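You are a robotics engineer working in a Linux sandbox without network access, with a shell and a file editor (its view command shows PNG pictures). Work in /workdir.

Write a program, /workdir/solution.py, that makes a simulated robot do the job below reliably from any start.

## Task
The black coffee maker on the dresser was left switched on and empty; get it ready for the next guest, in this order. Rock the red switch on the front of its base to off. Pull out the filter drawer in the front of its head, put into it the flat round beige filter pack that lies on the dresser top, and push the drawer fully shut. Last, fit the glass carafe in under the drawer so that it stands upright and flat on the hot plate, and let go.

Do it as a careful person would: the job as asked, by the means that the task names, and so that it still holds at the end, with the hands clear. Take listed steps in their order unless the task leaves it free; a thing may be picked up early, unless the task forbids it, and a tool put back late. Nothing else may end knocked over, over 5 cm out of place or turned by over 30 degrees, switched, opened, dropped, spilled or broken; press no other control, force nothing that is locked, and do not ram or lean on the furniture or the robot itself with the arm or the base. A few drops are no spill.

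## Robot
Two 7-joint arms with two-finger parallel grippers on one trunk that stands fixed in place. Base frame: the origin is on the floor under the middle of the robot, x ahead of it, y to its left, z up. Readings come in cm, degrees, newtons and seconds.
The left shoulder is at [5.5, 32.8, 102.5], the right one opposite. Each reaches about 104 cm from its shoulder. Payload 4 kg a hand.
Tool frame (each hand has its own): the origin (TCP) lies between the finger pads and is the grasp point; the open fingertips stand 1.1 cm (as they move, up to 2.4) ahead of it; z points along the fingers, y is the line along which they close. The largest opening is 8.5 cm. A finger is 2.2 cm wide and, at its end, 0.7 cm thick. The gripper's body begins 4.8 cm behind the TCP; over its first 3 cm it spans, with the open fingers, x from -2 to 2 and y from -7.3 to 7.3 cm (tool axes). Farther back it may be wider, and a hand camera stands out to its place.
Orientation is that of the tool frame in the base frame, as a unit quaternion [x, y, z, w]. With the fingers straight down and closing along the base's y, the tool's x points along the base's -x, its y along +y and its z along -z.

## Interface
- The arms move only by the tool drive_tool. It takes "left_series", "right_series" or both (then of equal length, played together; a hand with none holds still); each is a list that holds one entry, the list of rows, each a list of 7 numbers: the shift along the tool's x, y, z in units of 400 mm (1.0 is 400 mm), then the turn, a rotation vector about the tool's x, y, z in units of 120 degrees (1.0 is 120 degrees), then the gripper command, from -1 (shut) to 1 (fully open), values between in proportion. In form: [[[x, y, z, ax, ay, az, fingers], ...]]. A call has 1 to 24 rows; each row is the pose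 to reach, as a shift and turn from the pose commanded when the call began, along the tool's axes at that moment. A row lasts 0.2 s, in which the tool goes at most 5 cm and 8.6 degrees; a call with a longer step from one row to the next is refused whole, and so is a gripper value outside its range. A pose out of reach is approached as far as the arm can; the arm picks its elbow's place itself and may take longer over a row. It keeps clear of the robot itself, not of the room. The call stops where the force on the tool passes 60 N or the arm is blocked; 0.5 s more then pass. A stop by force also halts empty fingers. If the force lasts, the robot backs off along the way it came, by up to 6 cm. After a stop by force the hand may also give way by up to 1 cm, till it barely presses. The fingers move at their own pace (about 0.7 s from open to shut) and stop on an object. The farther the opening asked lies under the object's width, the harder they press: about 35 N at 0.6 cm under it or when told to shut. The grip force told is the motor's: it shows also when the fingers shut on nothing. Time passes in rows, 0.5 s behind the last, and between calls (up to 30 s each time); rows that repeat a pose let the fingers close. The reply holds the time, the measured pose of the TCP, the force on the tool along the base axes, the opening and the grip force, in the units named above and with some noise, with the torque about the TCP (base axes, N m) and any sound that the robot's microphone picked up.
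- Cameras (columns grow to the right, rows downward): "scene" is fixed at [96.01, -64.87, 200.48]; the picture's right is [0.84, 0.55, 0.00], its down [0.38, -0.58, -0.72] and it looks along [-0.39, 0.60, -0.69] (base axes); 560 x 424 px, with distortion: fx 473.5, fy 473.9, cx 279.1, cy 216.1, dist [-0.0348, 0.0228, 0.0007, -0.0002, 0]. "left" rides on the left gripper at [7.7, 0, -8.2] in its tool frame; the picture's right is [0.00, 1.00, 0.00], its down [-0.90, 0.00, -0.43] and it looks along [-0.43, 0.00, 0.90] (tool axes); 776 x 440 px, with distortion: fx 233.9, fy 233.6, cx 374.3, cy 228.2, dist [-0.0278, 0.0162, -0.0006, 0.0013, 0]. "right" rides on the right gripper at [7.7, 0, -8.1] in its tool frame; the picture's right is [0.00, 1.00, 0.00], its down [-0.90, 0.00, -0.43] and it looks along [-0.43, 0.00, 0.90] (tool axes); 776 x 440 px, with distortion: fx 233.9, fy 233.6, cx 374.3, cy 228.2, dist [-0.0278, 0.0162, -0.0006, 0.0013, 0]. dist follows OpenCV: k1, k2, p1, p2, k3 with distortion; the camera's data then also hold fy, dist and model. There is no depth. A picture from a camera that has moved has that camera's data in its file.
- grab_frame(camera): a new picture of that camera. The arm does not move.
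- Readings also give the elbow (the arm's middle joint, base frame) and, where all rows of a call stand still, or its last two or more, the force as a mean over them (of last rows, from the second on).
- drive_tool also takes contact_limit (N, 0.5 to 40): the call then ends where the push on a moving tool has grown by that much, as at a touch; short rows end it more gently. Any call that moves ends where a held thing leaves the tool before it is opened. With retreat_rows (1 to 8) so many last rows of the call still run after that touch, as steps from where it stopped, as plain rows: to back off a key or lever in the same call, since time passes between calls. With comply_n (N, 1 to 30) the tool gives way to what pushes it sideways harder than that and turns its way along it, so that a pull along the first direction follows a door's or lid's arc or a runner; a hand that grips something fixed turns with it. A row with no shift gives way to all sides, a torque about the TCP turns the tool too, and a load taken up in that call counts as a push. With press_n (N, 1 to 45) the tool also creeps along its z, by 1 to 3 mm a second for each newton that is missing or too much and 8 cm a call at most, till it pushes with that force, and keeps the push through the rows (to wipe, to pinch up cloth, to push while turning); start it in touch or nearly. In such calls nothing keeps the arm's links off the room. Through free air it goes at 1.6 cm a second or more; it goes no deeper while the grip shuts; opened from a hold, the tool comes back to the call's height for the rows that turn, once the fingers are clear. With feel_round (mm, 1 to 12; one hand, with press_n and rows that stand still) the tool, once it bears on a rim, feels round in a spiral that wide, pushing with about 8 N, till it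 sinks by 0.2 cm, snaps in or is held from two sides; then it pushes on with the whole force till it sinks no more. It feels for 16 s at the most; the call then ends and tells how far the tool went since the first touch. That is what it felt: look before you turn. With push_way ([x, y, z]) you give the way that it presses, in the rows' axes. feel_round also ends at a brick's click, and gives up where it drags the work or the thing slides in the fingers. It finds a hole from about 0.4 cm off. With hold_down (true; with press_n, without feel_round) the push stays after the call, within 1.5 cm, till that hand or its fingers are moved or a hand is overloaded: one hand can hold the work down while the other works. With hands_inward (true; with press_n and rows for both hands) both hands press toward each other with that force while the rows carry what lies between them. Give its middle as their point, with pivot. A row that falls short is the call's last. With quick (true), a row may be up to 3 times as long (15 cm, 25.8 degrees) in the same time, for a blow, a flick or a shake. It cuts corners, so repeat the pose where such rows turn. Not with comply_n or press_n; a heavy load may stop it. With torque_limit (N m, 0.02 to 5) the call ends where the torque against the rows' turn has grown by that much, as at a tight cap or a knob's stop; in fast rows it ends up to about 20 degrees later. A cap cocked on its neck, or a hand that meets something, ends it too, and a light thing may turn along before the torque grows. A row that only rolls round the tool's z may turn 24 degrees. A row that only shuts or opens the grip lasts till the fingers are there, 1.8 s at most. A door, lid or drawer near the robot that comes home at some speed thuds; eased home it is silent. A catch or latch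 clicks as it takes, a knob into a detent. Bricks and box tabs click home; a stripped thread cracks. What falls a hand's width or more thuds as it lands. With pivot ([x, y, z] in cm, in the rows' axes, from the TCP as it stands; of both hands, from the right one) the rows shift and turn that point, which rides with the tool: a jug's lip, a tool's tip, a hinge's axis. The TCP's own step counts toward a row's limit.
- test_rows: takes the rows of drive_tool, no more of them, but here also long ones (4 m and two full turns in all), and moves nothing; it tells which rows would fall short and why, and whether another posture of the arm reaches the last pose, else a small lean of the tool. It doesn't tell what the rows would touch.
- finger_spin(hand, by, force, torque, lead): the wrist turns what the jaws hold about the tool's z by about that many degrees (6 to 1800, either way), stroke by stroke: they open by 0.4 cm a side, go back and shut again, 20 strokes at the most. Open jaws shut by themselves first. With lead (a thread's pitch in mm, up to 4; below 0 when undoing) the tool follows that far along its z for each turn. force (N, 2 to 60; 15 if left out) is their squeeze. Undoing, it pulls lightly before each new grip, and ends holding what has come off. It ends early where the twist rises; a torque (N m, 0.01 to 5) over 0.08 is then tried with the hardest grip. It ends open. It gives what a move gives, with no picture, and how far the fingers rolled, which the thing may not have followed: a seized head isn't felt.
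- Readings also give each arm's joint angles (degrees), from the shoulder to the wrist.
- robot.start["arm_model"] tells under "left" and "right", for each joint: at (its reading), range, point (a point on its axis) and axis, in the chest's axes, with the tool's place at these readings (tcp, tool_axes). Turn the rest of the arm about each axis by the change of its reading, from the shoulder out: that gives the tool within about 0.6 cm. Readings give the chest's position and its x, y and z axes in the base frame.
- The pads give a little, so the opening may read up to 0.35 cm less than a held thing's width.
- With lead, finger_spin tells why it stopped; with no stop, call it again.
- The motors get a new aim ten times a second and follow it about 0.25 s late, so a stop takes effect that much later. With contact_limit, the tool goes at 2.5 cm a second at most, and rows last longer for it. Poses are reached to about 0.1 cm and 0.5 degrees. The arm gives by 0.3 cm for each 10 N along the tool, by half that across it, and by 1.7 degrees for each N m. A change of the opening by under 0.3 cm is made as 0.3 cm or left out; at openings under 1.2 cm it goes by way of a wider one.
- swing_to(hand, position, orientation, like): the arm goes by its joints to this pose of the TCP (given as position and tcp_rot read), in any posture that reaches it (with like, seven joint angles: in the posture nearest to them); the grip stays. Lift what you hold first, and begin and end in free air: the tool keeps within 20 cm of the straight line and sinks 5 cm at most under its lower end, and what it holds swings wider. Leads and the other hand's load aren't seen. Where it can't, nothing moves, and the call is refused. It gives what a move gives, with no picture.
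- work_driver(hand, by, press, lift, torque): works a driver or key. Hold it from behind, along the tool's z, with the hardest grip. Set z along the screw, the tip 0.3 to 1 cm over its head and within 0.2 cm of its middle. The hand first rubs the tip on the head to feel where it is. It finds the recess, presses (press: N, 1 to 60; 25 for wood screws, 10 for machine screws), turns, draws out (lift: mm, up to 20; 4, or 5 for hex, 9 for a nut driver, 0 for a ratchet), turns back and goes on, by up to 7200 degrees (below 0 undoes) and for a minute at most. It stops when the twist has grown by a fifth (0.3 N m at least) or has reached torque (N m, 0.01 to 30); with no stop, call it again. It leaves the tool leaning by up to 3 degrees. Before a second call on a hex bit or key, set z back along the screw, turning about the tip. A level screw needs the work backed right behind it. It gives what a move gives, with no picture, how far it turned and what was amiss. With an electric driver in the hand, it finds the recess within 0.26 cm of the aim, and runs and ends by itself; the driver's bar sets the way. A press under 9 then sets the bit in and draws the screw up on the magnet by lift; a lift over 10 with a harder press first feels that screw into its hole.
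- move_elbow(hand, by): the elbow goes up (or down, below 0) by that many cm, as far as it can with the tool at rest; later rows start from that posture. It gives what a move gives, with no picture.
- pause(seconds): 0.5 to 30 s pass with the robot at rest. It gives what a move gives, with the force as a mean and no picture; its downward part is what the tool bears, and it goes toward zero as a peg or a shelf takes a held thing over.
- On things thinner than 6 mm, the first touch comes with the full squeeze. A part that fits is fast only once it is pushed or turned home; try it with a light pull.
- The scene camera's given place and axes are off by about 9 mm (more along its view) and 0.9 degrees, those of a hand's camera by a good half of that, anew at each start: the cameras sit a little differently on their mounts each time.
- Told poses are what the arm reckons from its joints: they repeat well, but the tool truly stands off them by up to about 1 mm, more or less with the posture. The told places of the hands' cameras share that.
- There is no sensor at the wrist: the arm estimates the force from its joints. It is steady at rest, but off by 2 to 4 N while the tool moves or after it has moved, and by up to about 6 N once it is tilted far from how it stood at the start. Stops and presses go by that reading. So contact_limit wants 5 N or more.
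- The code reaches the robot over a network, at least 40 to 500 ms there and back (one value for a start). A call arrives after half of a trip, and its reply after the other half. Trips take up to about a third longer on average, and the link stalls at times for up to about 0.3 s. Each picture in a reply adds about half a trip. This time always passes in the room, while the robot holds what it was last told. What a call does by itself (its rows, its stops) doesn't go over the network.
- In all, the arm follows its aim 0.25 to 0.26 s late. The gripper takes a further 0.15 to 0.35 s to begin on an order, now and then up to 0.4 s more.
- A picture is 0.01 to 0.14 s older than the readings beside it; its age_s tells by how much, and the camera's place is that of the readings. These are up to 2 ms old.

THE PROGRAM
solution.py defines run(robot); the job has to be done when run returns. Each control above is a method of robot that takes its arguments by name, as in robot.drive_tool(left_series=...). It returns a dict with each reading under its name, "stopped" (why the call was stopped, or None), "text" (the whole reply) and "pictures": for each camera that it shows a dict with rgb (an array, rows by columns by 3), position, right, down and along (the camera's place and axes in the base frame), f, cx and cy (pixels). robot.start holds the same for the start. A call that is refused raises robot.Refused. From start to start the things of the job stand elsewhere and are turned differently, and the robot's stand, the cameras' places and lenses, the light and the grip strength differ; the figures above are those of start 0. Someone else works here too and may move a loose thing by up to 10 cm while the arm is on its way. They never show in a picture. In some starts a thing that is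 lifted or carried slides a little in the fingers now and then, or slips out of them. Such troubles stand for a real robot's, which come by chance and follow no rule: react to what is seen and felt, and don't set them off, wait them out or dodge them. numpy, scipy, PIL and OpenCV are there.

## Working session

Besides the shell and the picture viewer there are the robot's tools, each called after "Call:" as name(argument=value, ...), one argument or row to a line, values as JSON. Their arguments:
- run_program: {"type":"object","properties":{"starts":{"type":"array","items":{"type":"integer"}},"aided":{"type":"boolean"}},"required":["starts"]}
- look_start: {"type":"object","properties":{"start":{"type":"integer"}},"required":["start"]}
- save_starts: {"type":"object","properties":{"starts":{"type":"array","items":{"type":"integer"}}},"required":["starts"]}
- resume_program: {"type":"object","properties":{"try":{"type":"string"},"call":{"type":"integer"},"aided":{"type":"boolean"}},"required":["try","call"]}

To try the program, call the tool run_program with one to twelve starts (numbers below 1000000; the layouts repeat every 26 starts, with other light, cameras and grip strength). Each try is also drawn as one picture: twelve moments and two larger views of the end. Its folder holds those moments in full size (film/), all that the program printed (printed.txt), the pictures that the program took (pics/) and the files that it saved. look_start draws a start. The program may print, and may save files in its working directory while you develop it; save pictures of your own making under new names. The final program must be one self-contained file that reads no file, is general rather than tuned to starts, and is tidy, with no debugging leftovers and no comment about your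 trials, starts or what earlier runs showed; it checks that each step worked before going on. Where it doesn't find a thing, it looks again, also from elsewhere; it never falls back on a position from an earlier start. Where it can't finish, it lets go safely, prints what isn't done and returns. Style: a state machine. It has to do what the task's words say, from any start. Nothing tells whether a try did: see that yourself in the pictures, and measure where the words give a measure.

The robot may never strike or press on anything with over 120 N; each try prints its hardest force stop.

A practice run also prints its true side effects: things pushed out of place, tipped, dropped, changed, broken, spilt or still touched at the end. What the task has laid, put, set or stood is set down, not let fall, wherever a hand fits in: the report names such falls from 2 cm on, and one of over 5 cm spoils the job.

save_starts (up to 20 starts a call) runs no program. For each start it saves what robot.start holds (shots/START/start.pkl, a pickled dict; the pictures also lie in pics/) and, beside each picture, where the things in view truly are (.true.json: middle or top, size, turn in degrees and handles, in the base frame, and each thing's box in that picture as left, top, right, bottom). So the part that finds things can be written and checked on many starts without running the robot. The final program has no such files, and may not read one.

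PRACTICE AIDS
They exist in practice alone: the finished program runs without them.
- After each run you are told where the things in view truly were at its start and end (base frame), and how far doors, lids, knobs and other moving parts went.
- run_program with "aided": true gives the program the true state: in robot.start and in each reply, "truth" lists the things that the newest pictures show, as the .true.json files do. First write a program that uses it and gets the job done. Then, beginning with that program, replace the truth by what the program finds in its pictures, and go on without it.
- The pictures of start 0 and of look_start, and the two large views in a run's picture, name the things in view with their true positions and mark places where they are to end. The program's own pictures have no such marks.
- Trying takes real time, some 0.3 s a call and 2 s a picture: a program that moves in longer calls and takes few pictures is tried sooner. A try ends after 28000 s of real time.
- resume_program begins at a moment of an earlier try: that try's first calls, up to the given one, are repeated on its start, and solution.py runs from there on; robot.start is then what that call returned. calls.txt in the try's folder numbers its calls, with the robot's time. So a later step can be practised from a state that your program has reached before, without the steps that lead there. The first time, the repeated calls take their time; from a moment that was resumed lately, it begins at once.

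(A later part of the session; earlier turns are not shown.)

```bash
cd /workdir && wc -l dev/*.py && cat dev/build.sh && cat dev/p0_head.py dev/p1_core.py
```

```text
   53 dev/base.py
   59 dev/cam.py
   24 dev/e1.py
   52 dev/e2.py
   65 dev/e3.py
   60 dev/e4.py
   28 dev/e5.py
   94 dev/e6.py
   25 dev/e7.py
   17 dev/e8.py
   74 dev/fake.py
   37 dev/kin.py
   33 dev/log.py
   20 dev/p0_head.py
  334 dev/p1_core.py
   50 dev/p2_shapes.py
  650 dev/p4_job.py
   17 dev/sheet.py
   24 dev/stub.py
   10 dev/t1.py
    6 dev/t2.py
   36 dev/t3.py
   17 dev/t4.py
    9 dev/t5.py
    5 dev/tr.py
   17 dev/zoom.py
 1816 total
#!/bin/sh
cd /workdir
case "$1" in
stub) cat dev/p0_head.py dev/p1_core.py dev/p2_shapes.py dev/log.py dev/stub.py dev/p4_job.py > solution.py;;
dev) cat dev/p0_head.py dev/p1_core.py dev/p2_shapes.py dev/p3_sight.py dev/p4_job.py dev/log.py dev/log2.py > solution.py;;
final) cat dev/p0_head.py dev/p1_core.py dev/p2_shapes.py dev/p3_sight.py dev/p4_job.py > solution.py;;
esac
python -m py_compile solution.py && echo built
"""Gets the coffee maker ready: switch off, filter pack into the drawer, carafe onto the hot plate.

Lengths are in cm, angles in degrees. A tool pose is [x, y, z, heading, pitch, roll] in the base
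frame: heading and pitch (down is positive) give the way the fingers point, and at roll 0 the
fingers close horizontally with the camera on top.
"""
import collections
import heapq
import itertools
import math

import cv2
import numpy as np
from scipy.ndimage import gaussian_filter, map_coordinates, maximum_filter
from scipy.optimize import least_squares
from scipy.spatial.transform import Rotation

HANDS = ("left", "right")
UP = np.array([0.0, 0.0, 1.0])


class Setback(Exception):
    """A step did not work out, and has to be begun again from a fresh look."""


# ---------------------------------------------------------------- geometry

def wrap(angle):
    return (angle + 180.0) % 360.0 - 180.0


def bearing(vector):
    return math.degrees(math.atan2(vector[1], vector[0]))


def level(heading):
    """The horizontal unit vector of a heading."""
    return np.array([math.cos(math.radians(heading)), math.sin(math.radians(heading)), 0.0])


def axes(poses):
    """The tool's axes, as the columns of a matrix, for one pose or several."""
    angles = np.asarray(poses, float)[..., 3:] + [0.0, 90.0, 180.0]
    return Rotation.from_euler("ZYZ", angles, degrees=True).as_matrix()


def pose_of(position, rotation):
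    heading, tilt, spin = rotation.as_euler("ZYZ", degrees=True)
    return np.r_[position, heading, tilt - 90.0, wrap(spin - 180.0)]


def aim(point, angles, tool_point=(0.0, 0.0, 0.0)):
    """The pose with these angles that brings a point of the tool to a point of the room."""
    pose = np.r_[point, angles].astype(float)
    pose[:3] -= axes(pose) @ np.asarray(tool_point, float)
    return pose


def shifted(pose, shift):
    return pose + np.r_[shift, 0.0, 0.0, 0.0]


def backed(pose, distance):
    """The pose drawn back along its fingers."""
    return shifted(pose, -distance * axes(pose)[:, 2])


def between(first, last, step, turn):
    """Poses on the straight way from first (left out) to last."""
    change = last - first
    count = max(1, math.ceil(max(np.linalg.norm(change[:3]) / step, np.abs(change[3:]).sum() / turn) - 1e-6))
    return first + np.outer(np.arange(1, count + 1) / count, change)


class Place:
    """Where an upright thing stands: the middle of its foot and the heading of its x axis."""

    def __init__(self, origin, yaw=0.0):
        self.origin, self.yaw = np.array(origin, float), float(wrap(yaw))
        self.axes = np.column_stack([level(yaw), level(yaw + 90.0), UP])

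    def at(self, points):
        return np.asarray(points, float) @ self.axes.T + self.origin

    def local(self, points):
        return (np.asarray(points, float) - self.origin) @ self.axes


class Solid:
    """An upright box at a place, grown sideways by a radius."""

    def __init__(self, place, low, high, radius=0.0):
        self.place, self.radius = place, radius
        self.middle, self.half = np.add(high, low) / 2.0, np.subtract(high, low) / 2.0

    def distance(self, points):
        out = np.abs(self.place.local(points) - self.middle) - self.half
        side = np.hypot(np.maximum(out[..., 0], 0.0), np.maximum(out[..., 1], 0.0)) - self.radius
        side += np.minimum(np.maximum(out[..., 0], out[..., 1]), 0.0)
        rise = out[..., 2]
        return np.hypot(np.maximum(side, 0.0), np.maximum(rise, 0.0)) + np.minimum(np.maximum(side, rise), 0.0)


class Balls:
    """An obstacle made of balls, each a row [x, y, z, radius]."""

    def __init__(self, balls):
        self.balls = np.asarray(balls, float)

    def distance(self, points):
        centres = self.balls[:, :3]
        squares = np.sum(points ** 2, -1)[..., None] - 2.0 * points @ centres.T + np.sum(centres ** 2, -1)
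        return (np.sqrt(np.maximum(squares, 0.0)) - self.balls[:, 3]).min(-1)


# ---------------------------------------------------------------- the arms

FULL_GAP = 8.5
FINGER_HALF_WIDTH = 1.1
LINK_RADIUS = 5.8
TRAVEL_MARGIN = 2.0
NO_LOAD = np.zeros((0, 4))


def finger_tip(gap):
    """How far the fingertips stand ahead of the TCP; they move on an arc."""
    return 1.1 + 5.7 * (math.sqrt(1.0 - (0.643 - (FULL_GAP - gap) / 11.4) ** 2) - 0.766)


def hand_balls(gap):
    """Balls in the tool frame that cover the hand with its camera and last link, and those of the fingers."""
    tip, half = finger_tip(gap), gap / 2.0
    palm = [(0, 0, -6.3, 2.4), (0, 0, -10.5, 3.9), (0, 0, -14, 4.0), (0, 0, -18, 4.2), (0, 0, -22, 4.2),
            (0, 0, -26.5, 4.8), (-3.8, 0, -9.6, 2.1), (-3.8, 0, -11.2, 2.1), (8.2, 0, -9.2, 2.8), (5.2, 0, -10.6, 1.6)]
    fingers = []
    for side in (-1, 1):
        palm += [(0, side * (half + 1.5), tip - 5.2, 1.6), (0, side * (half + 7.4) / 2, (tip - 13.5) / 2, 1.7),
                 (0, side * 5.7, -8.3, 1.7), (0, side * 2, -8.3, 2.7), (6.2, side * 2, -16.5, 3.3)]
        fingers += [(x, side * (half + 0.5), tip - back, 0.7) for x in (-0.45, 0.45) for back in (0.7, 2.0, 3.3)]
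    return np.array(palm, float), np.array(fingers, float)


class Arm:
    """One arm: its readings, what it reaches, how clear it stays, and its moves."""

    def __init__(self, robot, name):
        self.robot, self.name = robot, name
        self.side = 1.0 if name == "left" else -1.0
        model = robot.start["arm_model"][name]
        joints = np.array(model["point"])
        self.shoulder = np.array(robot.start["chest position"]) + joints[1] @ np.array(robot.start["chest axes"])
        self.upper = np.linalg.norm(joints[3] - joints[1])
        self.fore = np.linalg.norm(joints[5] - joints[3])
        self.hand = np.linalg.norm(np.array(model["tcp"]) - joints[5])
        self.opening = FULL_GAP
        self.load = NO_LOAD
        self.read(robot.start)
        self.told = self.position, self.rotation

    def read(self, reply):
        self.position = np.array(reply[self.name + "_position"], float)
        self.rotation = Rotation.from_quat(reply[self.name + "_tcp_rot"])
        self.force = np.array(reply[self.name + "_wrist_force"], float)
        self.gap = float(reply[self.name + "_finger_gap"])
        self.elbow = np.array(reply[self.name + "_elbow"], float)
        self.joints = np.array(reply[self.name + "_joint angles"], float)
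        self.text = reply["text"]

    @property
    def pose(self):
        """The pose that the arm is told to hold."""
        return pose_of(*self.told)

    @property
    def gripping(self):
        return self.gap > self.opening + 0.4

    def tool_point(self, point):
        return self.position + self.rotation.apply(point)

    def heard(self, sound):
        return any(line.startswith("heard") and sound in line for line in self.text.splitlines())

    def body(self):
        """The arm as it stands, as an obstacle for the other one."""
        wrist = self.tool_point([0.0, 0.0, -self.hand])
        links = [a + (b - a) * share for a, b in ((self.shoulder, self.elbow), (self.elbow, wrist))
                 for share in (0.2, 0.4, 0.6, 0.8, 1.0)]
        hand = [(0, 0, -22), (3, 0, -15), (5, 0, -8), (0, 3, -6), (0, -3, -6), (0, 2, -1), (0, -2, -1)]
        return Balls([(*centre, 6.5) for centre in links + list(self.tool_point(hand))])

    def posture(self, poses):
        """The wrist and the raised elbow at these poses, and by how much each pose is within reach."""
        fingers = axes(poses)[:, :, 2]
        wrist = poses[:, :3] - self.hand * fingers
        span = np.linalg.norm(wrist - self.shoulder, axis=1)
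        way = (wrist - self.shoulder) / span[:, None]
        along = np.minimum((self.upper ** 2 - self.fore ** 2 + span ** 2) / (2.0 * span), self.upper)
        aside = np.cross(way, UP)
        aside /= np.linalg.norm(aside, axis=1)[:, None]
        out = np.sqrt(self.upper ** 2 - along ** 2)[:, None]
        elbows = [self.shoulder + along[:, None] * way + out * (math.cos(a) * np.cross(aside, way) + math.sin(a) * aside)
                  for a in (0.0, -0.6, 0.6)]
        straight = np.max([np.sum((wrist - elbow) * fingers, 1) for elbow in elbows], axis=0) / self.fore
        bend = np.degrees(np.arccos(np.clip(straight, -1.0, 1.0)))
        spare = np.min([self.upper + self.fore - 0.5 - span, span - 36.0, (110.0 - bend) / 4.0], axis=0)
        return wrist, elbows[0], spare

    def distances(self, poses, solids, gap=None, touch=(), load=None):
        """For each pose, the distance to each solid and, last, the reach that is to spare.

        The solids in touch may be met by the fingers and their load, but not by the rest of the hand.
        """
        poses = np.atleast_2d(poses)
        palm, fingers = hand_balls(self.gap if gap is None else gap)
        balls = np.vstack([palm, fingers, self.load if load is None else load])
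        wrist, elbow, spare = self.posture(poses)
        links = [wrist + (elbow - wrist) * share for share in (0.0, 0.25, 0.5, 0.75, 1.0)]
        links += [elbow + (self.shoulder - elbow) * share for share in (0.2, 0.4, 0.6)]
        hand = poses[:, None, :3] + np.einsum("nij,kj->nki", axes(poses), balls[:, :3])
        centres = np.concatenate([np.stack(links, 1), hand], axis=1)
        radii, rest = np.r_[np.full(len(links), LINK_RADIUS), balls[:, 3]], len(links) + len(palm)
        return np.column_stack([(solid.distance(centres) - radii).min(1) for solid in solids]
                               + [(solid.distance(centres[:, :rest]) - radii[:rest]).min(1) for solid in touch]
                               + [np.where(spare < 0.0, spare - 5.0, 99.0)])

    def clearance(self, poses, solids, **shape):
        """The least distance to the solids on the straight ways through these poses; below zero if out of reach."""
        poses = np.atleast_2d(poses)
        steps = [poses[0]] + [between(a, b, 1.5, 5.0) for a, b in zip(poses, poses[1:])]
        return self.distances(np.vstack(steps), solids, **shape).min()

    def route(self, goal, solids, flat=False, allowed=None):
        """Waypoints to the goal that keep clear of the solids, found on a small roadmap.

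        A flat way keeps the height and the lean of its ends; allowed sorts out other waypoints.
        """
        start, rng = self.pose, np.random.default_rng(0)
        line = start + rng.uniform(0.0, 1.0, (700, 1)) * (goal - start)
        spread = rng.normal(0.0, 1.0, (700, 6)) * rng.uniform(0.3, 1.6, (700, 1))
        exits = [shifted(end, up * UP - back * level(end[3] + aside)) for end in (start, goal)
                 for back, aside, up in ((0, 0, 4), (0, 0, 10), (5, 0, 0), (12, 0, 0), (5, 0, 4), (10, 0, 8),
                                         (16, 0, 12), (6, 70, 2), (6, -70, 2)) if not (flat and up)]
        spots = np.vstack([exits, line + spread * ([8, 8, 0, 18, 0, 0] if flat else [9, 9, 7, 15, 8, 0])])
        if allowed:
            spots = spots[allowed(spots)]
        nodes = np.vstack([start, goal, spots[self.distances(spots, solids).min(1) > TRAVEL_MARGIN][:110]])
        for gain in (0.25, 0.06):
            way = self.shortest_way(nodes, solids, gain)
            if way:
                return way
        raise Setback("the %s hand has no free way" % self.name)

    def shortest_way(self, nodes, solids, gain):
        """From the first node to the second. Where an end is close to a solid, the way has to gain on it per cm."""
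        room = self.distances(nodes, solids) - 0.2
        scaled = nodes * [1, 1, 1, 0.25, 0.25, 0.15]
        length = np.linalg.norm(scaled[:, None] - scaled[None], axis=2) + 3.0
        queue, came_from = [(0.0, 0.0, 0, 0)], {}
        while queue and 1 not in came_from:
            _, cost, node, parent = heapq.heappop(queue)
            if node in came_from:
                continue
            steps = between(nodes[parent], nodes[node], 1.2, 4.0)
            needed = np.min([room[end] + gain * np.linalg.norm(steps[:, :3] - nodes[end, :3], axis=1)[:, None]
                             for end in (parent, node)], axis=0)
            if node and np.any(self.distances(steps, solids) < np.minimum(needed, TRAVEL_MARGIN - 0.2)):
                continue
            came_from[node] = parent
            for other in set(range(len(nodes))) - set(came_from):
                total = cost + length[node, other]
                heapq.heappush(queue, (total + (other != 1) * length[other, 1], total, other, node))
        way = [1] if 1 in came_from else []
        while way and came_from[way[-1]]:
            way.append(came_from[way[-1]])
        return [nodes[node] for node in reversed(way)]

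    def drive(self, steps, **options):
        """One call of drive_tool through (position, rotation) pairs; returns why it ended early, or None."""
        origin, back, grip = self.told[0], self.told[1].inv(), 2.0 * self.opening / FULL_GAP - 1.0
        rows = [[*back.apply(position - origin) / 40.0, *(back * rotation).as_rotvec(degrees=True) / 120.0, grip]
                for position, rotation in steps]
        reply = self.robot.drive_tool(**{self.name + "_series": [np.array(rows).tolist()]}, **options)
        self.read(reply)
        stopped = reply["stopped"] or ("out of reach" if "out of reach" in reply["text"] else None)
        if not stopped and np.linalg.norm(self.position - steps[-1][0]) > 1.0:
            stopped = "held back"
        self.told = (self.position, self.rotation) if stopped else steps[-1]
        return stopped

    def move(self, *goals, step=3.5, turn=8.0, **options):
        """Goes straight from goal to goal; returns why it was stopped, or None."""
        corners = [self.pose, *goals]
        legs = [np.vstack([between(a, b, step, turn), b]) for a, b in zip(corners, corners[1:])]
        poses = np.vstack(legs)
        for first in range(0, len(poses), 24):
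            part = poses[first:first + 24]
            stopped = self.drive(list(zip(part[:, :3], Rotation.from_matrix(axes(part)))), **options)
            if stopped:
                return stopped
        return None

    def go(self, *goals, **options):
        """A move that has to get there."""
        stopped = self.move(*goals, **options)
        if stopped:
            raise Setback("the %s hand did not get there: %s" % (self.name, stopped))

    def follow(self, way, **pace):
        """Goes along a route piece by piece, keeping the elbow up."""
        for goal in way:
            for pose in between(self.pose, goal, 24.0, 55.0):
                self.go(pose, **pace)
                self.raise_elbow()
        self.trim()

    def hold_down(self, force):
        """Presses straight down on what the fingers are just over, and stays so."""
        down = self.told[1].inv().apply(-UP)
        self.drive([self.told] * 8, press_n=force, push_way=down.tolist(), hold_down=True)
        self.told = self.position, self.rotation

    def feel(self, goal, step=0.3):
        """Creeps toward the goal; tells whether it met something on the way."""
        stopped = self.move(goal, step=step, contact_limit=6.0)
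        if stopped and ("reach" in stopped or "left the tool" in stopped):
            raise Setback("the %s hand did not get there: %s" % (self.name, stopped))
        return bool(stopped)

    def trim(self):
        """In free air: takes up any lasting difference between the told and the measured pose."""
        turn = math.degrees((self.told[1].inv() * self.rotation).magnitude())
        if np.linalg.norm(self.position - self.told[0]) > 0.22 or turn > 0.6:
            self.told = self.position, self.rotation

    def grip(self, opening):
        """Drives the fingers to an opening and waits for them."""
        self.opening = float(np.clip(opening, 0.0, FULL_GAP))
        self.drive([self.told] * 3)

    def raise_elbow(self):
        """Brings the elbow back up when it has drifted down."""
        sunk = self.posture(self.pose[None])[1][0, 2] - self.elbow[2]
        if sunk > 7.0:
            self.read(self.robot.move_elbow(hand=self.name, by=float(sunk)))

    def swing(self, pose):
        """Goes by the joints to a pose in free air, into the posture with the elbow up and the wrist unwound."""
        like = [-self.side * bearing(pose[:3] - self.shoulder), -20.0, 0.0, 90.0, 0.0, 55.0, 0.0]
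        rotation = Rotation.from_matrix(axes(pose))
        self.read(self.robot.swing_to(hand=self.name, position=pose[:3].tolist(), like=like,
                                      orientation=rotation.as_quat().tolist()))
        self.told = pose[:3], rotation
        self.trim()
```

```bash
cd /workdir && cat dev/p2_shapes.py dev/p4_job.py
```

```text
# ---------------------------------------------------------------- the shapes of the things
# Coffee maker: origin on the dresser top under the hot plate's middle, x into the machine, y to its left.

PLATE_TOP, MAKER_TOP = 2.5, 21.6
ROCKER = np.array([-7.15, -4.0, 1.35])      # the middle of the switch's face
LAMP = np.array([-6.4, 0.0, 1.1])
TAB_FRONT, TAB_HEIGHT, TAB_WIDTH = -7.8, 17.2, 5.0
DRAWER_TRAVEL, DRAWER_FLOOR, DRAWER_RIM, DRAWER_HALF_WIDTH = 10.0, 14.7, 19.5, 4.7
PACK_RADIUS, PACK_HEIGHT = 3.55, 1.4
# Carafe: origin under its axis, x away from its handle.
CARAFE_RADIUS, CARAFE_HEIGHT, RIM_RADIUS = 5.05, 9.8, 4.1
HANDLE_REACH, HANDLE_HEIGHT, HANDLE_RADIUS = 8.55, 9.0, 0.6


def dresser_solids(maker):
    return [Solid(maker, (-31, -150, -115), (60, 200, 0))]


def room_solids(maker):
    """The zones beside and behind the machine where the television and other things stand, and the wall."""
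    return [Solid(maker, (-5, 17, 0), (60, 200, 90)), Solid(maker, (-15, 40, 0), (60, 200, 4)),
            Solid(maker, (10, -45, 0), (60, 200, 12)), Solid(maker, (26, -150, 0), (60, 200, 120))]


def base_solids(maker, height=PLATE_TOP):
    return [Solid(maker, (-7.2, -6.5, 0), (14.7, 6.5, height))]


def head_solids(maker):
    return [Solid(maker, (5.4, -5.5, 0), (14.7, 5.5, 18.5)), Solid(maker, (-5.1, -6.2, 13.7), (7.3, 6.2, 20)),
            Solid(maker, (-5.8, -6.5, 19.8), (7.4, 6.5, MAKER_TOP))]


def drawer_solids(maker, out):
    return [Solid(maker, (-3.2 - out, -3.2, 14.4), (0, 3.2, DRAWER_RIM), 1.8),
            Solid(maker, (TAB_FRONT - out, -2.5, 16.8), (-out, 2.5, 17.6))]


def pack_solids(pack, height=PACK_HEIGHT):
    return [Solid(pack, (0, 0, 0), (0, 0, height), PACK_RADIUS + 0.2)]


def glass_solids(carafe):
    return [Solid(carafe, (0, 0, 0), (0, 0, 7.5), CARAFE_RADIUS), Solid(carafe, (0, 0, 0), (0, 0, CARAFE_HEIGHT), 4.5)]


def handle_solids(carafe):
    return [Solid(carafe, (-HANDLE_REACH, 0, 2.2), (0, 0, HANDLE_HEIGHT + HANDLE_RADIUS), HANDLE_RADIUS)]


# ---------------------------------------------------------------- the job

STAND_OFF = 6.0                         # the hand looks from this far back before it closes in
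LEAST_CLEARANCE = 0.15
PACK_GAP, TAB_GAP, HANDLE_GAP = 2.0 * PACK_RADIUS, 7.0, 3.4
HANDLE_GRIP = np.array([-HANDLE_REACH, 0.0, 5.8])
CARRY_LIFT, ENTRY_LIFT, ENTRY_X = 1.7, PLATE_TOP + 1.1, -14.5
SETBACKS_PER_STEP, MOST_STEPS = 6, 70
SWITCH, LOAD, SHUT, FIT = ("switch the coffee maker off", "put the filter pack into the drawer",
                           "shut the drawer", "stand the carafe on the hot plate")

Plan = collections.namedtuple("Plan", "score arm choice")


def lowest_corner(point, heading, pitch, gap):
    """The pose that brings the lower corner of the fingertips to a point."""
    return aim(point, (heading, pitch, 0.0), (-FINGER_HALF_WIDTH, 0.0, finger_tip(gap)))


def pack_grasp(pack, heading, pitch):
    """The fingers on both ends of a diameter, their corners just over what the pack lies on."""
    return lowest_corner(pack.origin + 0.15 * UP + 0.2 * level(heading), heading, pitch, PACK_GAP)


def handle_grasp(carafe, slant, pitch):
    """The fingers on the upright bar of the handle, turned by slant from pointing at the glass."""
    return aim(carafe.at(HANDLE_GRIP), (wrap(carafe.yaw + slant), pitch, 0.0), (0.0, 0.0, 1.1))


def load_balls(pose, centres, radius):
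    """Balls round points of the room, as a load of the tool at this pose."""
    local = (np.atleast_2d(centres) - pose[:3]) @ axes(pose)
    return np.column_stack([local, np.full(len(local), radius)])


class Job:
    """The state machine. Each state is a method that checks its own result and returns the next state."""

    def __init__(self, robot):
        self.robot, self.sight = robot, Sight(robot)
        self.arms = [Arm(robot, name) for name in HANDS]
        self.arm = self.arms[0]                 # the one at work; the other rests or steadies the machine
        self.rest_bodies, self.steadying = {}, False
        self.held, self.grip_angles = None, None
        self.setbacks = collections.Counter()
        self.to_do = [SWITCH, LOAD, SHUT, FIT]

    def run(self):
        state = self.unfold
        for _ in range(MOST_STEPS):
            try:
                state = state()
            except (Setback, self.robot.Refused) as trouble:
                print("%s: %s" % (state.__name__, trouble))
                self.setbacks[state.__name__] += 1
                self.attempt(self.let_go)
                if self.setbacks[state.__name__] > SETBACKS_PER_STEP:
                    break
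            if state is None:
                break
        self.attempt(self.let_go)
        self.attempt(self.rest)
        print("Not done: " + "; ".join(self.to_do) if self.to_do else "The coffee maker is ready.")

    def attempt(self, action):
        try:
            action()
        except (Setback, self.robot.Refused) as trouble:
            print("%s: %s" % (action.__name__, trouble))

    def done(self, step):
        """Ticks a step off and returns the state for the next."""
        self.to_do.remove(step)
        return self.next_step()

    def next_step(self):
        states = {SWITCH: self.switch_off, LOAD: self.load_pack, SHUT: self.shut_drawer, FIT: self.fit_carafe}
        return states[self.to_do[0]] if self.to_do else None

    # ------------------------------------------------------------ getting about

    def other(self, arm):
        return self.arms[1 - self.arms.index(arm)]

    def solids(self, out=None):
        sight = self.sight
        solids = collections.defaultdict(list)
        if sight.maker:
            solids.update(dresser=dresser_solids(sight.maker), room=room_solids(sight.maker),
                          base=base_solids(sight.maker), head=head_solids(sight.maker),
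                          drawer=drawer_solids(sight.maker, sight.out if out is None else out))
        if sight.pack and self.held != "pack":
            solids.update(pack=pack_solids(sight.pack))
        if sight.carafe and self.held != "carafe":
            solids.update(glass=glass_solids(sight.carafe), handle=handle_solids(sight.carafe))
        return solids

    def only(self, *names):
        solids = self.solids()
        return [solid for name in names for solid in solids[name]]

    def obstacles(self, arm, *left_out, out=None):
        """What an arm has to mind when its turn comes, but for the named solids."""
        other = self.other(arm)
        body = other.body() if arm is self.arm else self.rest_bodies[other.name]
        return [body] + [solid for name, solids in self.solids(out).items() if name not in left_out for solid in solids]

    def best(self, choices, rate, arms=None):
        """The arm and the choice that rate best, or None. rate gives a clearance and a penalty."""
        plans = []
        for arm, choice in itertools.product(arms or self.arms, choices):
            clearance, penalty = rate(arm, *choice)
            if clearance > LEAST_CLEARANCE:
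                plans.append(Plan(min(clearance, 1.5) - penalty - 0.4 * (arm is not self.arm), arm, choice))
        return max(plans, key=lambda plan: plan.score, default=None)

    def take_turn(self, plan, purpose):
        """Makes the plan's arm the working one and returns the plan's choice."""
        if plan is None:
            raise Setback("no hand has room to " + purpose)
        if plan.arm is not self.arm:
            self.rest()
            self.arm = plan.arm
        if not self.sight.calibrated(self.arm):
            self.calibrate()
        return plan.choice

    def travel(self, goal, gap=None, arm=None):
        """Sets the fingers and goes to a pose through free air."""
        arm = arm or self.arm
        if gap is not None and abs(gap - arm.opening) > 0.1:
            arm.grip(gap)
        arm.follow(arm.route(goal, [self.other(arm).body()] + self.only(*self.solids())))

    def carry(self, goal, solids, flat=False):
        """Goes to a pose with the load over the dresser's top all the way."""
        arm, maker = self.arm, self.sight.maker

        def over_top(poses):
            spots = maker.local(poses[:, :3] + axes(poses) @ arm.load[:, :3].mean(0))
            return (spots[:, 0] > -24.0) & (spots[:, 1] > -37.0)
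        arm.follow(arm.route(goal, solids, flat, over_top), step=2.2, turn=5.5)

    def release(self, gap):
        self.arm.grip(gap)
        self.held, self.arm.load = None, NO_LOAD

    def rest_pose(self, arm):
        return np.r_[arm.shoulder + [36.0, 0.0, 43.5], -15.0 * arm.side, 25.0, 0.0]

    def rest(self):
        self.travel(self.rest_pose(self.arm))

    def let_go(self):
        """Sets down what the hand holds, and draws the hands back from whatever they are at."""
        arm = self.arm
        if self.held and arm.gripping:
            self.attempt(self.set_carafe_aside if self.held == "carafe" else self.set_pack_aside)
        if self.held and arm.gripping:
            arm.feel(shifted(arm.pose, -25.0 * UP), step=0.5)
        if self.held:
            setattr(self.sight, self.held, None)
        self.held, arm.load = None, NO_LOAD
        if arm.gripping:
            arm.grip(arm.gap + 1.5)
        if self.sight.maker and arm.clearance(arm.pose, self.obstacles(arm)) < 1.0:
            arm.move(backed(arm.pose, STAND_OFF), step=1.5)
        self.stop_steadying()

    # ------------------------------------------------------------ looking

    def look(self, camera=None):
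        self.sight.look(camera or self.arm, self.held)

    def look_from(self, spots):
        """Looks from the first of these spots [x, y, z, turn, pitch] of the machine's frame that is free."""
        maker, arm = self.sight.maker, self.arm
        for x, y, z, turn, pitch in spots:
            pose = np.r_[maker.at([x, y, z]), maker.yaw + turn, pitch, 0.0]
            if arm.clearance(pose, self.obstacles(arm)) > TRAVEL_MARGIN:
                self.travel(pose)
                self.look()
                break

    def calibrate(self):
        """Shows the machine to the working hand's camera from several sides, to learn how that camera sits."""
        arm, back = self.arm, -self.sight.out
        if arm.opening < FULL_GAP:
            arm.grip(FULL_GAP)
        self.sight.begin_calibration(arm)
        for side in (arm.side, -arm.side):
            self.look_from([(back - 19, 13 * side, 27, -35 * side, 30), (back - 22, 6 * side, 27, -18 * side, 30),
                            (back - 26, 3 * side, 27, -8 * side, 30)])
        self.look_from([(back - 19, 0, 19, 0, 15), (back - 22, 0, 22, 0, 20)])
        self.sight.end_calibration(arm)

    def search(self, name):
        """Looks for a thing, from ever other places, till it is seen."""
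        self.look()
        for y, turn in ((0, 0), (-16, 0), (12, -10), (-22, -20), (-12, 25), (8, 20)):
            if name in self.sight.seen:
                return
            self.look_from([(-24, y, 27, turn, 40), (-27, y, 30, turn, 30), (-27, y / 2, 30, turn / 2, 25)])
        for camera in (self.other(self.arm), "scene"):
            if name not in self.sight.seen:
                self.look(camera)
        if name not in self.sight.seen:
            raise Setback("the %s is not to be seen" % name)

    def close_in(self, name, choose, grasp, gap):
        """Comes up to a loose thing in stages, with a fresh look at each, and returns the choice of grasp."""
        stage = 0
        for _ in range(12):
            if getattr(self.sight, name) is None:
                self.search(name)
            if stage < 2:
                choice = choose()
            arm, pose = self.arm, grasp(getattr(self.sight, name), *choice[:2])
            high = backed(pose, STAND_OFF + 3.0)
            high[2] = self.sight.maker.origin[2] + 15.0
            if stage == 0 and arm.clearance(high, self.obstacles(arm), gap=gap) > TRAVEL_MARGIN:
                self.travel(high, gap)
            elif stage < 2:
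                stage = 1
                self.travel(backed(pose, STAND_OFF), gap)
            else:
                arm.go(backed(pose, 3.4), step=1.5)
            self.look()
            if name not in self.sight.seen:
                setattr(self.sight, name, None)
                stage = 0
            elif stage and np.linalg.norm(grasp(getattr(self.sight, name), *choice[:2])[:3] - pose[:3]) > 1.0:
                stage = 1
            elif stage == 2:
                return choice
            else:
                stage += 1
        raise Setback("the %s does not stay in one place" % name)

    # ------------------------------------------------------------ states: the start

    def unfold(self):
        """Raises both hands to where they overlook the dresser."""
        for arm in self.arms:
            if arm.name not in self.rest_bodies:
                arm.drive([(arm.position + np.array([-6.0, 0.0, 11.0]) * share, arm.rotation)
                           for share in (0.25, 0.5, 0.75, 1.0)])
                arm.swing(self.rest_pose(arm))
                self.rest_bodies[arm.name] = arm.body()
        return self.find_maker

    def find_maker(self):
        for turn in (0.0, 55.0, -30.0):
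            for arm in self.arms:
                if turn:
                    arm.go(self.rest_pose(arm) + [0.0, 0.0, 0.0, turn * arm.side, 0.0, 0.0])
                self.look(arm)
                if turn:
                    arm.go(self.rest_pose(arm))
            if self.sight.maker:
                self.arm = min(self.arms, key=lambda arm: np.linalg.norm(self.sight.maker.origin - arm.shoulder))
                return self.find_things
        raise Setback("the coffee maker is not to be seen")

    def find_things(self):
        if not self.sight.calibrated(self.arm):
            self.calibrate()
        for name in ("carafe", "pack"):
            if getattr(self.sight, name) is None:
                self.search(name)
        return self.next_step()

    # ------------------------------------------------------------ states: the switch

    def rocker_stroke(self, turn, pitch, ahead=0.0, deeper=0.0):
        """From the stand-off onto the rocker's upper ledge, then down and out, which rocks its top forward."""
        maker = self.sight.maker
        x = -6.65 + ahead - 0.4 * abs(math.sin(math.radians(turn)))
        points = ((x, 3.0), (x, 2.1), (x - 0.35, 1.55 - deeper), (x - 1.3, 2.0))
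        poses = [lowest_corner(maker.at([px, ROCKER[1], pz]), maker.yaw + turn, pitch, 0.0) for px, pz in points]
        return [backed(poses[0], STAND_OFF - 1.0)] + poses

    def plan_switch(self, *left_out):
        def rate(arm, turn, pitch):
            solids = self.obstacles(arm, "base", *left_out)
            return (arm.clearance(self.rocker_stroke(turn, pitch), solids, gap=0.0, touch=self.only("base")),
                    abs(turn) / 25.0 + abs(pitch - 30.0) / 15.0)
        return self.best(list(itertools.product(range(-50, 51, 10), (25, 30, 35))), rate)

    def switch_off(self):
< truncated lines 343-421 >
...RAVEL))
            if not self.steadying:
                self.look()
                if np.linalg.norm(sight.maker.origin - stood.origin) > 1.2:
                    sight.maker = stood
                    arm.go(self.tab_grasp(sight.out, pitch), step=0.5)
                    raise Setback("the machine slides instead of its drawer")
        arm.grip(TAB_GAP)
        arm.go(self.tab_grasp(goal + STAND_OFF, pitch))
        self.stop_steadying()

    def open_drawer(self):
        self.slide_drawer(DRAWER_TRAVEL)
        self.look()
        if self.sight.out < DRAWER_TRAVEL - 0.5:
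            raise Setback("the drawer is not fully out")
        return self.load_pack

    def shut_drawer(self):
        self.slide_drawer(0.0)
        side = self.arm.side
        self.look_from([(-15, 11 * side, 22, -45 * side, 30), (-15, -11 * side, 22, 45 * side, 30), (-17, 0, 24, 0, 30)])
        if self.sight.out > 0.3:
            raise Setback("the drawer is not fully shut")
        return self.shift_pack if LOAD in self.to_do else self.done(SHUT)

    # ------------------------------------------------------------ states: the filter pack

    def drawer_entry(self, turn, pitch):
        """Along the drawer's diagonal, where the fingers have most room: over it, at its rim, deep, and deepest."""
        maker = self.sight.maker
        heading, lean = maker.yaw + turn, math.radians(pitch)
        room = DRAWER_HALF_WIDTH * math.sqrt(2.0) - PACK_RADIUS
        ahead = min(room - 0.85 - 2.0 * FINGER_HALF_WIDTH * math.sin(lean), 0.85)
        depth = min((ahead + room - 1.15) * math.tan(lean), 3.3)
        middle = maker.at([-max(self.sight.out, DRAWER_TRAVEL - 0.5), 0.0, DRAWER_RIM])
        return [lowest_corner(middle + along * level(heading) + rise * UP, heading, pitch - less, PACK_GAP)
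                for along, rise, less in ((-1.5, 2.5, 7), (0.1, 0.0, 4), (ahead, 0.8 - depth, 1), (ahead, -depth, 0))]

    def plan_entry(self, arm):
        def rate(arm, turn, pitch):
            solids, way = self.obstacles(arm, "drawer", "head", "pack"), self.drawer_entry(turn, pitch)
            return arm.clearance(way, solids, gap=PACK_GAP, touch=self.only("head"), load=NO_LOAD), -pitch / 8.0
        return self.best(list(itertools.product((-45, 45), range(30, 53))), rate, [arm])

    def plan_pack(self, *left_out, out=None):
        pack, maker = self.sight.pack, self.sight.maker
        entries = {arm: self.plan_entry(arm) for arm in self.arms}
        support = ("dresser",) if maker.local(pack.origin)[2] < 1.0 else ("dresser", "base", "head")

        def rate(arm, heading, pitch):
            grasp = pack_grasp(pack, heading, pitch)
            way = [backed(grasp, STAND_OFF), grasp, shifted(grasp, 0.8 * UP)]
            solids = self.obstacles(arm, "pack", *support, *left_out, out=out)
            clearance = min(arm.clearance(way, solids, gap=FULL_GAP),
                            arm.clearance(grasp, [], gap=FULL_GAP, touch=self.only(*support)) + 1.0)
            penalty = abs(heading - bearing(pack.origin - arm.shoulder)) / 60.0 + (pitch - 30.0) / 15.0
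            return clearance, penalty - (entries[arm].choice[1] / 8.0 if entries[arm] else 0.0)
        return self.best(list(itertools.product(maker.yaw + np.arange(-80, 81, 10), (30, 36, 44))), rate)

    def take_pack(self):
        choice = self.close_in("pack", lambda: self.take_turn(self.plan_pack(), "take the pack"), pack_grasp, FULL_GAP)
        arm, pack = self.arm, self.sight.pack
        grasp = pack_grasp(pack, *choice)
        arm.go(shifted(grasp, 1.5 * UP - 0.5 * level(choice[0])), step=1.0)
        if arm.feel(shifted(grasp, 0.5 * UP)):
            raise Setback("a finger came down on the pack")
        if arm.feel(shifted(grasp, -0.55 * UP), step=0.15):
            grasp[2] = arm.position[2] + 0.15
        arm.go(grasp)
        arm.grip(PACK_GAP - 0.8)
        if not PACK_GAP - 0.35 < arm.gap < PACK_GAP + 0.5:
            arm.grip(FULL_GAP)
            raise Setback("the fingers missed the pack")
        self.held, self.grip_angles = "pack", choice
        ring = [pack.at([0.0, 0.0, PACK_HEIGHT / 2.0]) + 2.8 * level(angle) for angle in range(0, 360, 30)]
        arm.load = load_balls(grasp, ring, 0.9)
        arm.go(shifted(grasp, 0.8 * UP), step=0.5)

    def set_pack_aside(self):
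        """Lays the held pack on a free spot beside the drawer's way."""
        arm, maker = self.arm, self.sight.maker
        solids = self.obstacles(arm, "dresser", out=DRAWER_TRAVEL)

        def pose(x, y, turn):
            return pack_grasp(Place(maker.at([x, y, 0.0])), maker.yaw + turn, self.grip_angles[1])

        def rate(arm, x, y, turn):
            way = [pose(x, y, turn), backed(pose(x, y, turn), STAND_OFF)]
            return arm.clearance(way, solids, gap=FULL_GAP) - 1.0, np.linalg.norm(way[0][:3] - arm.position) / 15.0
        plan = self.best(list(itertools.product((-14, -19), (11, 15, -11, -15), (-45, -20, 0, 20, 45))), rate, [arm])
        if plan is None:
            raise Setback("there is no free spot for the pack")
        spot = pose(*plan.choice)
        self.carry(shifted(spot, 0.8 * UP), self.obstacles(arm))
        arm.feel(spot)
        self.release(FULL_GAP)
        self.sight.pack = Place(maker.at([*plan.choice[:2], 0.0]))
        arm.go(backed(spot, STAND_OFF), step=1.5)
        self.look()

    def shift_pack(self):
        """Takes the pack from where it is in the way, or would be out of reach under the open drawer."""
        if self.sight.pack and self.plan_pack() is None and self.plan_pack("glass", "handle"):
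            return self.shift_carafe
        self.take_pack()
        self.set_pack_aside()
        return self.next_step()

    def pack_in_drawer(self):
        sight = self.sight
        spot = sight.pack and sight.maker.local(sight.pack.origin) - [-sight.out, 0.0, DRAWER_FLOOR]
        return "pack" in sight.seen and np.abs(spot[:2]).max() < 2.0 and abs(spot[2]) < 1.0

    def load_pack(self):
        sight = self.sight
        if sight.pack is None:
            self.search("pack")
        if not self.pack_in_drawer():
            if self.plan_pack(out=DRAWER_TRAVEL) is None:
                if self.plan_pack(out=0.0):
                    return self.shut_drawer if sight.out > 1.0 else self.shift_pack
                if self.plan_pack("glass", "handle", out=0.0):
                    return self.shift_carafe
            if sight.out < DRAWER_TRAVEL - 0.5:
                return self.open_drawer
            self.take_pack()
            self.lower_pack()
            if not self.pack_in_drawer():
                raise Setback("the pack does not lie in the drawer")
        return self.done(LOAD)

    def lower_pack(self):
        arm, sight = self.arm, self.sight
        choice = self.take_turn(self.plan_entry(arm), "reach into the drawer")
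        self.carry(self.drawer_entry(*choice)[0], self.obstacles(arm))
        self.look()
        over, rim, deep, deepest = self.drawer_entry(*choice)
        arm.go(rim, step=0.7)
        if arm.feel(deep, step=0.5) or arm.feel(deepest):
            arm.go(shifted(arm.pose, 0.15 * UP))
        if arm.position[2] > rim[2] - 0.6:
            arm.go(over, step=1.0)
            raise Setback("the pack does not go down into the drawer")
        self.release(arm.gap + 0.45)
        sight.pack = Place(sight.maker.at([-sight.out, 0.0, DRAWER_FLOOR]))
        arm.go(rim, over, step=1.0)
        self.look()

    # ------------------------------------------------------------ states: the carafe

    def held_at(self, spot, turn, slant, pitch):
        """The hand's pose with the carafe at a spot of the machine's frame."""
        maker = self.sight.maker
        return handle_grasp(Place(maker.at(spot), maker.yaw + turn), slant, pitch)

    def plan_carafe(self, to_plate):
        """The grasp of the handle, and how the carafe is turned on the plate if it is to go there at once."""
        carafe, maker, plans = self.sight.carafe, self.sight.maker, []
        for arm in self.arms:
            solids = self.obstacles(arm, "glass", "handle")

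            def rate(arm, slant, pitch, turn):
                spots = (ENTRY_X, 0, CARRY_LIFT), (ENTRY_X, 0, ENTRY_LIFT), (0, 0, ENTRY_LIFT), (0, 0, PLATE_TOP)
                way = [self.held_at(spot, turn, slant, pitch) for spot in spots]
                room = arm.clearance(way + [backed(way[-1], STAND_OFF)], solids, gap=HANDLE_GAP) if to_plate else 1.5
                return room, penalty + (turn / 90.0) ** 2
            for slant, pitch in itertools.product(range(-100, 101, 10), (14, 22, 32)):
                grasp = handle_grasp(carafe, slant, pitch)
                room = arm.clearance([backed(grasp, STAND_OFF), grasp], solids + glass_solids(carafe), gap=HANDLE_GAP)
                if room > LEAST_CLEARANCE and abs(wrap(grasp[3] - maker.yaw)) < 110.0:
                    penalty = (slant / 80.0) ** 2 + abs(pitch - 20.0) / 30.0 - min(room, 1.5)
                    penalty += (wrap(grasp[3] - bearing(carafe.origin - arm.shoulder)) / 70.0) ** 2
                    turns = [turn for turn in range(-75, 76, 15) if abs(turn + slant) <= 60] if to_plate else [0]
                    plans.append(self.best([(slant, pitch, turn) for turn in turns], rate, [arm]))
        return max(filter(None, plans), key=lambda plan: plan.score, default=None)

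    def take_carafe(self, to_plate):
        """Grips the handle and lifts the carafe just off the dresser; off the machine it is drawn forward first."""
        choice = self.close_in("carafe", lambda: self.take_turn(self.plan_carafe(to_plate), "take the carafe"),
                               handle_grasp, HANDLE_GAP)
        arm, carafe = self.arm, self.sight.carafe
        grasp = handle_grasp(carafe, *choice[:2])
        arm.go(grasp, step=0.8)
        arm.grip(0.0)
        if not 0.7 < arm.gap < 1.8:
            arm.grip(HANDLE_GAP)
            raise Setback("the fingers missed the handle")
        self.held, self.grip_angles = "carafe", choice[:2]
        arm.load = load_balls(grasp, carafe.at([0.0, 0.0, 6.0]), CARAFE_RADIUS)
        self.sight.take_hold(arm)
        arm.go(shifted(grasp, (CARRY_LIFT if self.sight.maker.local(carafe.origin)[2] < 1.0 else 1.1) * UP), step=0.5)
        self.draw_carafe_out()
        return choice

    def held_spot(self):
        """Where in the machine's frame the carafe hangs, if it hangs as it was taken."""
        pose, (slant, pitch) = self.arm.pose, self.grip_angles
        return self.sight.maker.local(pose[:3] - handle_grasp(Place(np.zeros(3), pose[3] - slant), slant, pitch)[:3])

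    def draw_carafe_out(self):
        """Brings the held carafe from over the machine's base to the front of it, low over the dresser."""
        arm, (x, y, z) = self.arm, self.held_spot()
        if z > CARRY_LIFT + 0.4:
            if x > ENTRY_X + 1.0 and abs(y) < 10.0:
                arm.go(shifted(arm.pose, (ENTRY_X - x) * level(self.sight.maker.yaw)), step=1.0)
            arm.feel(shifted(arm.pose, (CARRY_LIFT - z) * UP), step=0.5)

    def carry_solids(self):
        """The obstacles for a carafe that is carried low: what lies on the dresser counts as tall."""
        solids = self.obstacles(self.arm, "dresser", "pack") + base_solids(self.sight.maker, 8.0)
        return solids + (pack_solids(self.sight.pack, 6.0) if LOAD in self.to_do and self.sight.pack else [])

    def set_carafe_down(self, height):
        """Lowers the carafe till it stands at that height, lets go of it and draws the hand back."""
        arm, maker, spot = self.arm, self.sight.maker, self.held_spot()
        arm.feel(shifted(arm.pose, (height - spot[2] - 0.1) * UP))
        self.release(HANDLE_GAP)
        self.sight.carafe = Place(maker.at([*spot[:2], height]), arm.pose[3] - self.grip_angles[0])
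        arm.go(backed(arm.pose, STAND_OFF), step=1.2)
        self.look()

    def set_carafe_aside(self):
        """Stands the held carafe on a free spot, turned so that it is easy to take again."""
        self.draw_carafe_out()
        arm, solids = self.arm, self.carry_solids()

        def rate(arm, x, y, turn):
            pose = self.held_at((x, y, 0.0), turn, *self.grip_angles)
            clearance = min(arm.clearance(shifted(pose, CARRY_LIFT * UP), solids) - 1.0,
                            arm.clearance([backed(pose, STAND_OFF), pose], self.obstacles(arm), gap=HANDLE_GAP, load=NO_LOAD))
            return clearance, abs(turn) / 45.0 + np.linalg.norm(pose[:3] - arm.position) / 12.0
        spots = list(itertools.product((-4, -10, -16), (-30, -24, -18)))
        spots += [(ENTRY_X - 0.5, y) for y in (-8, 0) if self.to_do == [FIT]]
        plan = self.best([(*spot, turn) for spot in spots for turn in range(-135, 136, 15)], rate, [arm])
        if plan is None:
            raise Setback("there is no free spot for the carafe")
        x, y, turn = plan.choice
        self.carry(self.held_at((x, y, CARRY_LIFT), turn, *self.grip_angles), solids, flat=True)
        self.set_carafe_down(0.0)

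    def shift_carafe(self):
        """Takes the carafe from where it is in the way, or turns its handle to where it can be held better."""
        self.take_carafe(to_plate=False)
        self.set_carafe_aside()
        return self.next_step()

    def carafe_on_plate(self):
        spot = self.sight.carafe and self.sight.maker.local(self.sight.carafe.origin) - PLATE_TOP * UP
        return "carafe" in self.sight.seen and np.hypot(*spot[:2]) < 0.9 and abs(spot[2]) < 0.5

    def fit_carafe(self):
        if self.sight.carafe is None:
            self.search("carafe")
        if not self.carafe_on_plate():
            if self.plan_carafe(to_plate=True) is None:
                return self.shift_carafe
            slant, pitch, turn = self.take_carafe(to_plate=True)
            self.carry(self.held_at((ENTRY_X, 0, CARRY_LIFT), turn, slant, pitch), self.carry_solids(), flat=True)
            self.slide_carafe_in(turn, slant, pitch)
            self.set_carafe_down(PLATE_TOP)
            if not self.carafe_on_plate():
                raise Setback("the carafe does not stand in the middle of the plate")
        return self.done(FIT)

    def slide_carafe_in(self, turn, slant, pitch):
        """Between the plate and the drawer in short stages, each after a look at how the carafe hangs."""
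        arm, sight = self.arm, self.sight
        arm.go(self.held_at((ENTRY_X, 0, ENTRY_LIFT), turn, slant, pitch), step=1.0)
        for x in (-11.0, -8.0, -4.5, -1.5, -0.15):
            self.look()
            slip = sight.maker.local(sight.carafe.origin) - self.held_spot()
            if "carafe" not in sight.seen or abs(slip[2]) > 0.9 or np.hypot(*slip[:2]) > 2.0 or sight.lean > 8.0:
                raise Setback("the carafe has slid in the fingers")
            if arm.feel(self.held_at(np.array([x, 0.0, ENTRY_LIFT]) - slip, turn, slant, pitch), step=0.5):
                raise Setback("the carafe touches the machine")


def run(robot):
    Job(robot).run()
```

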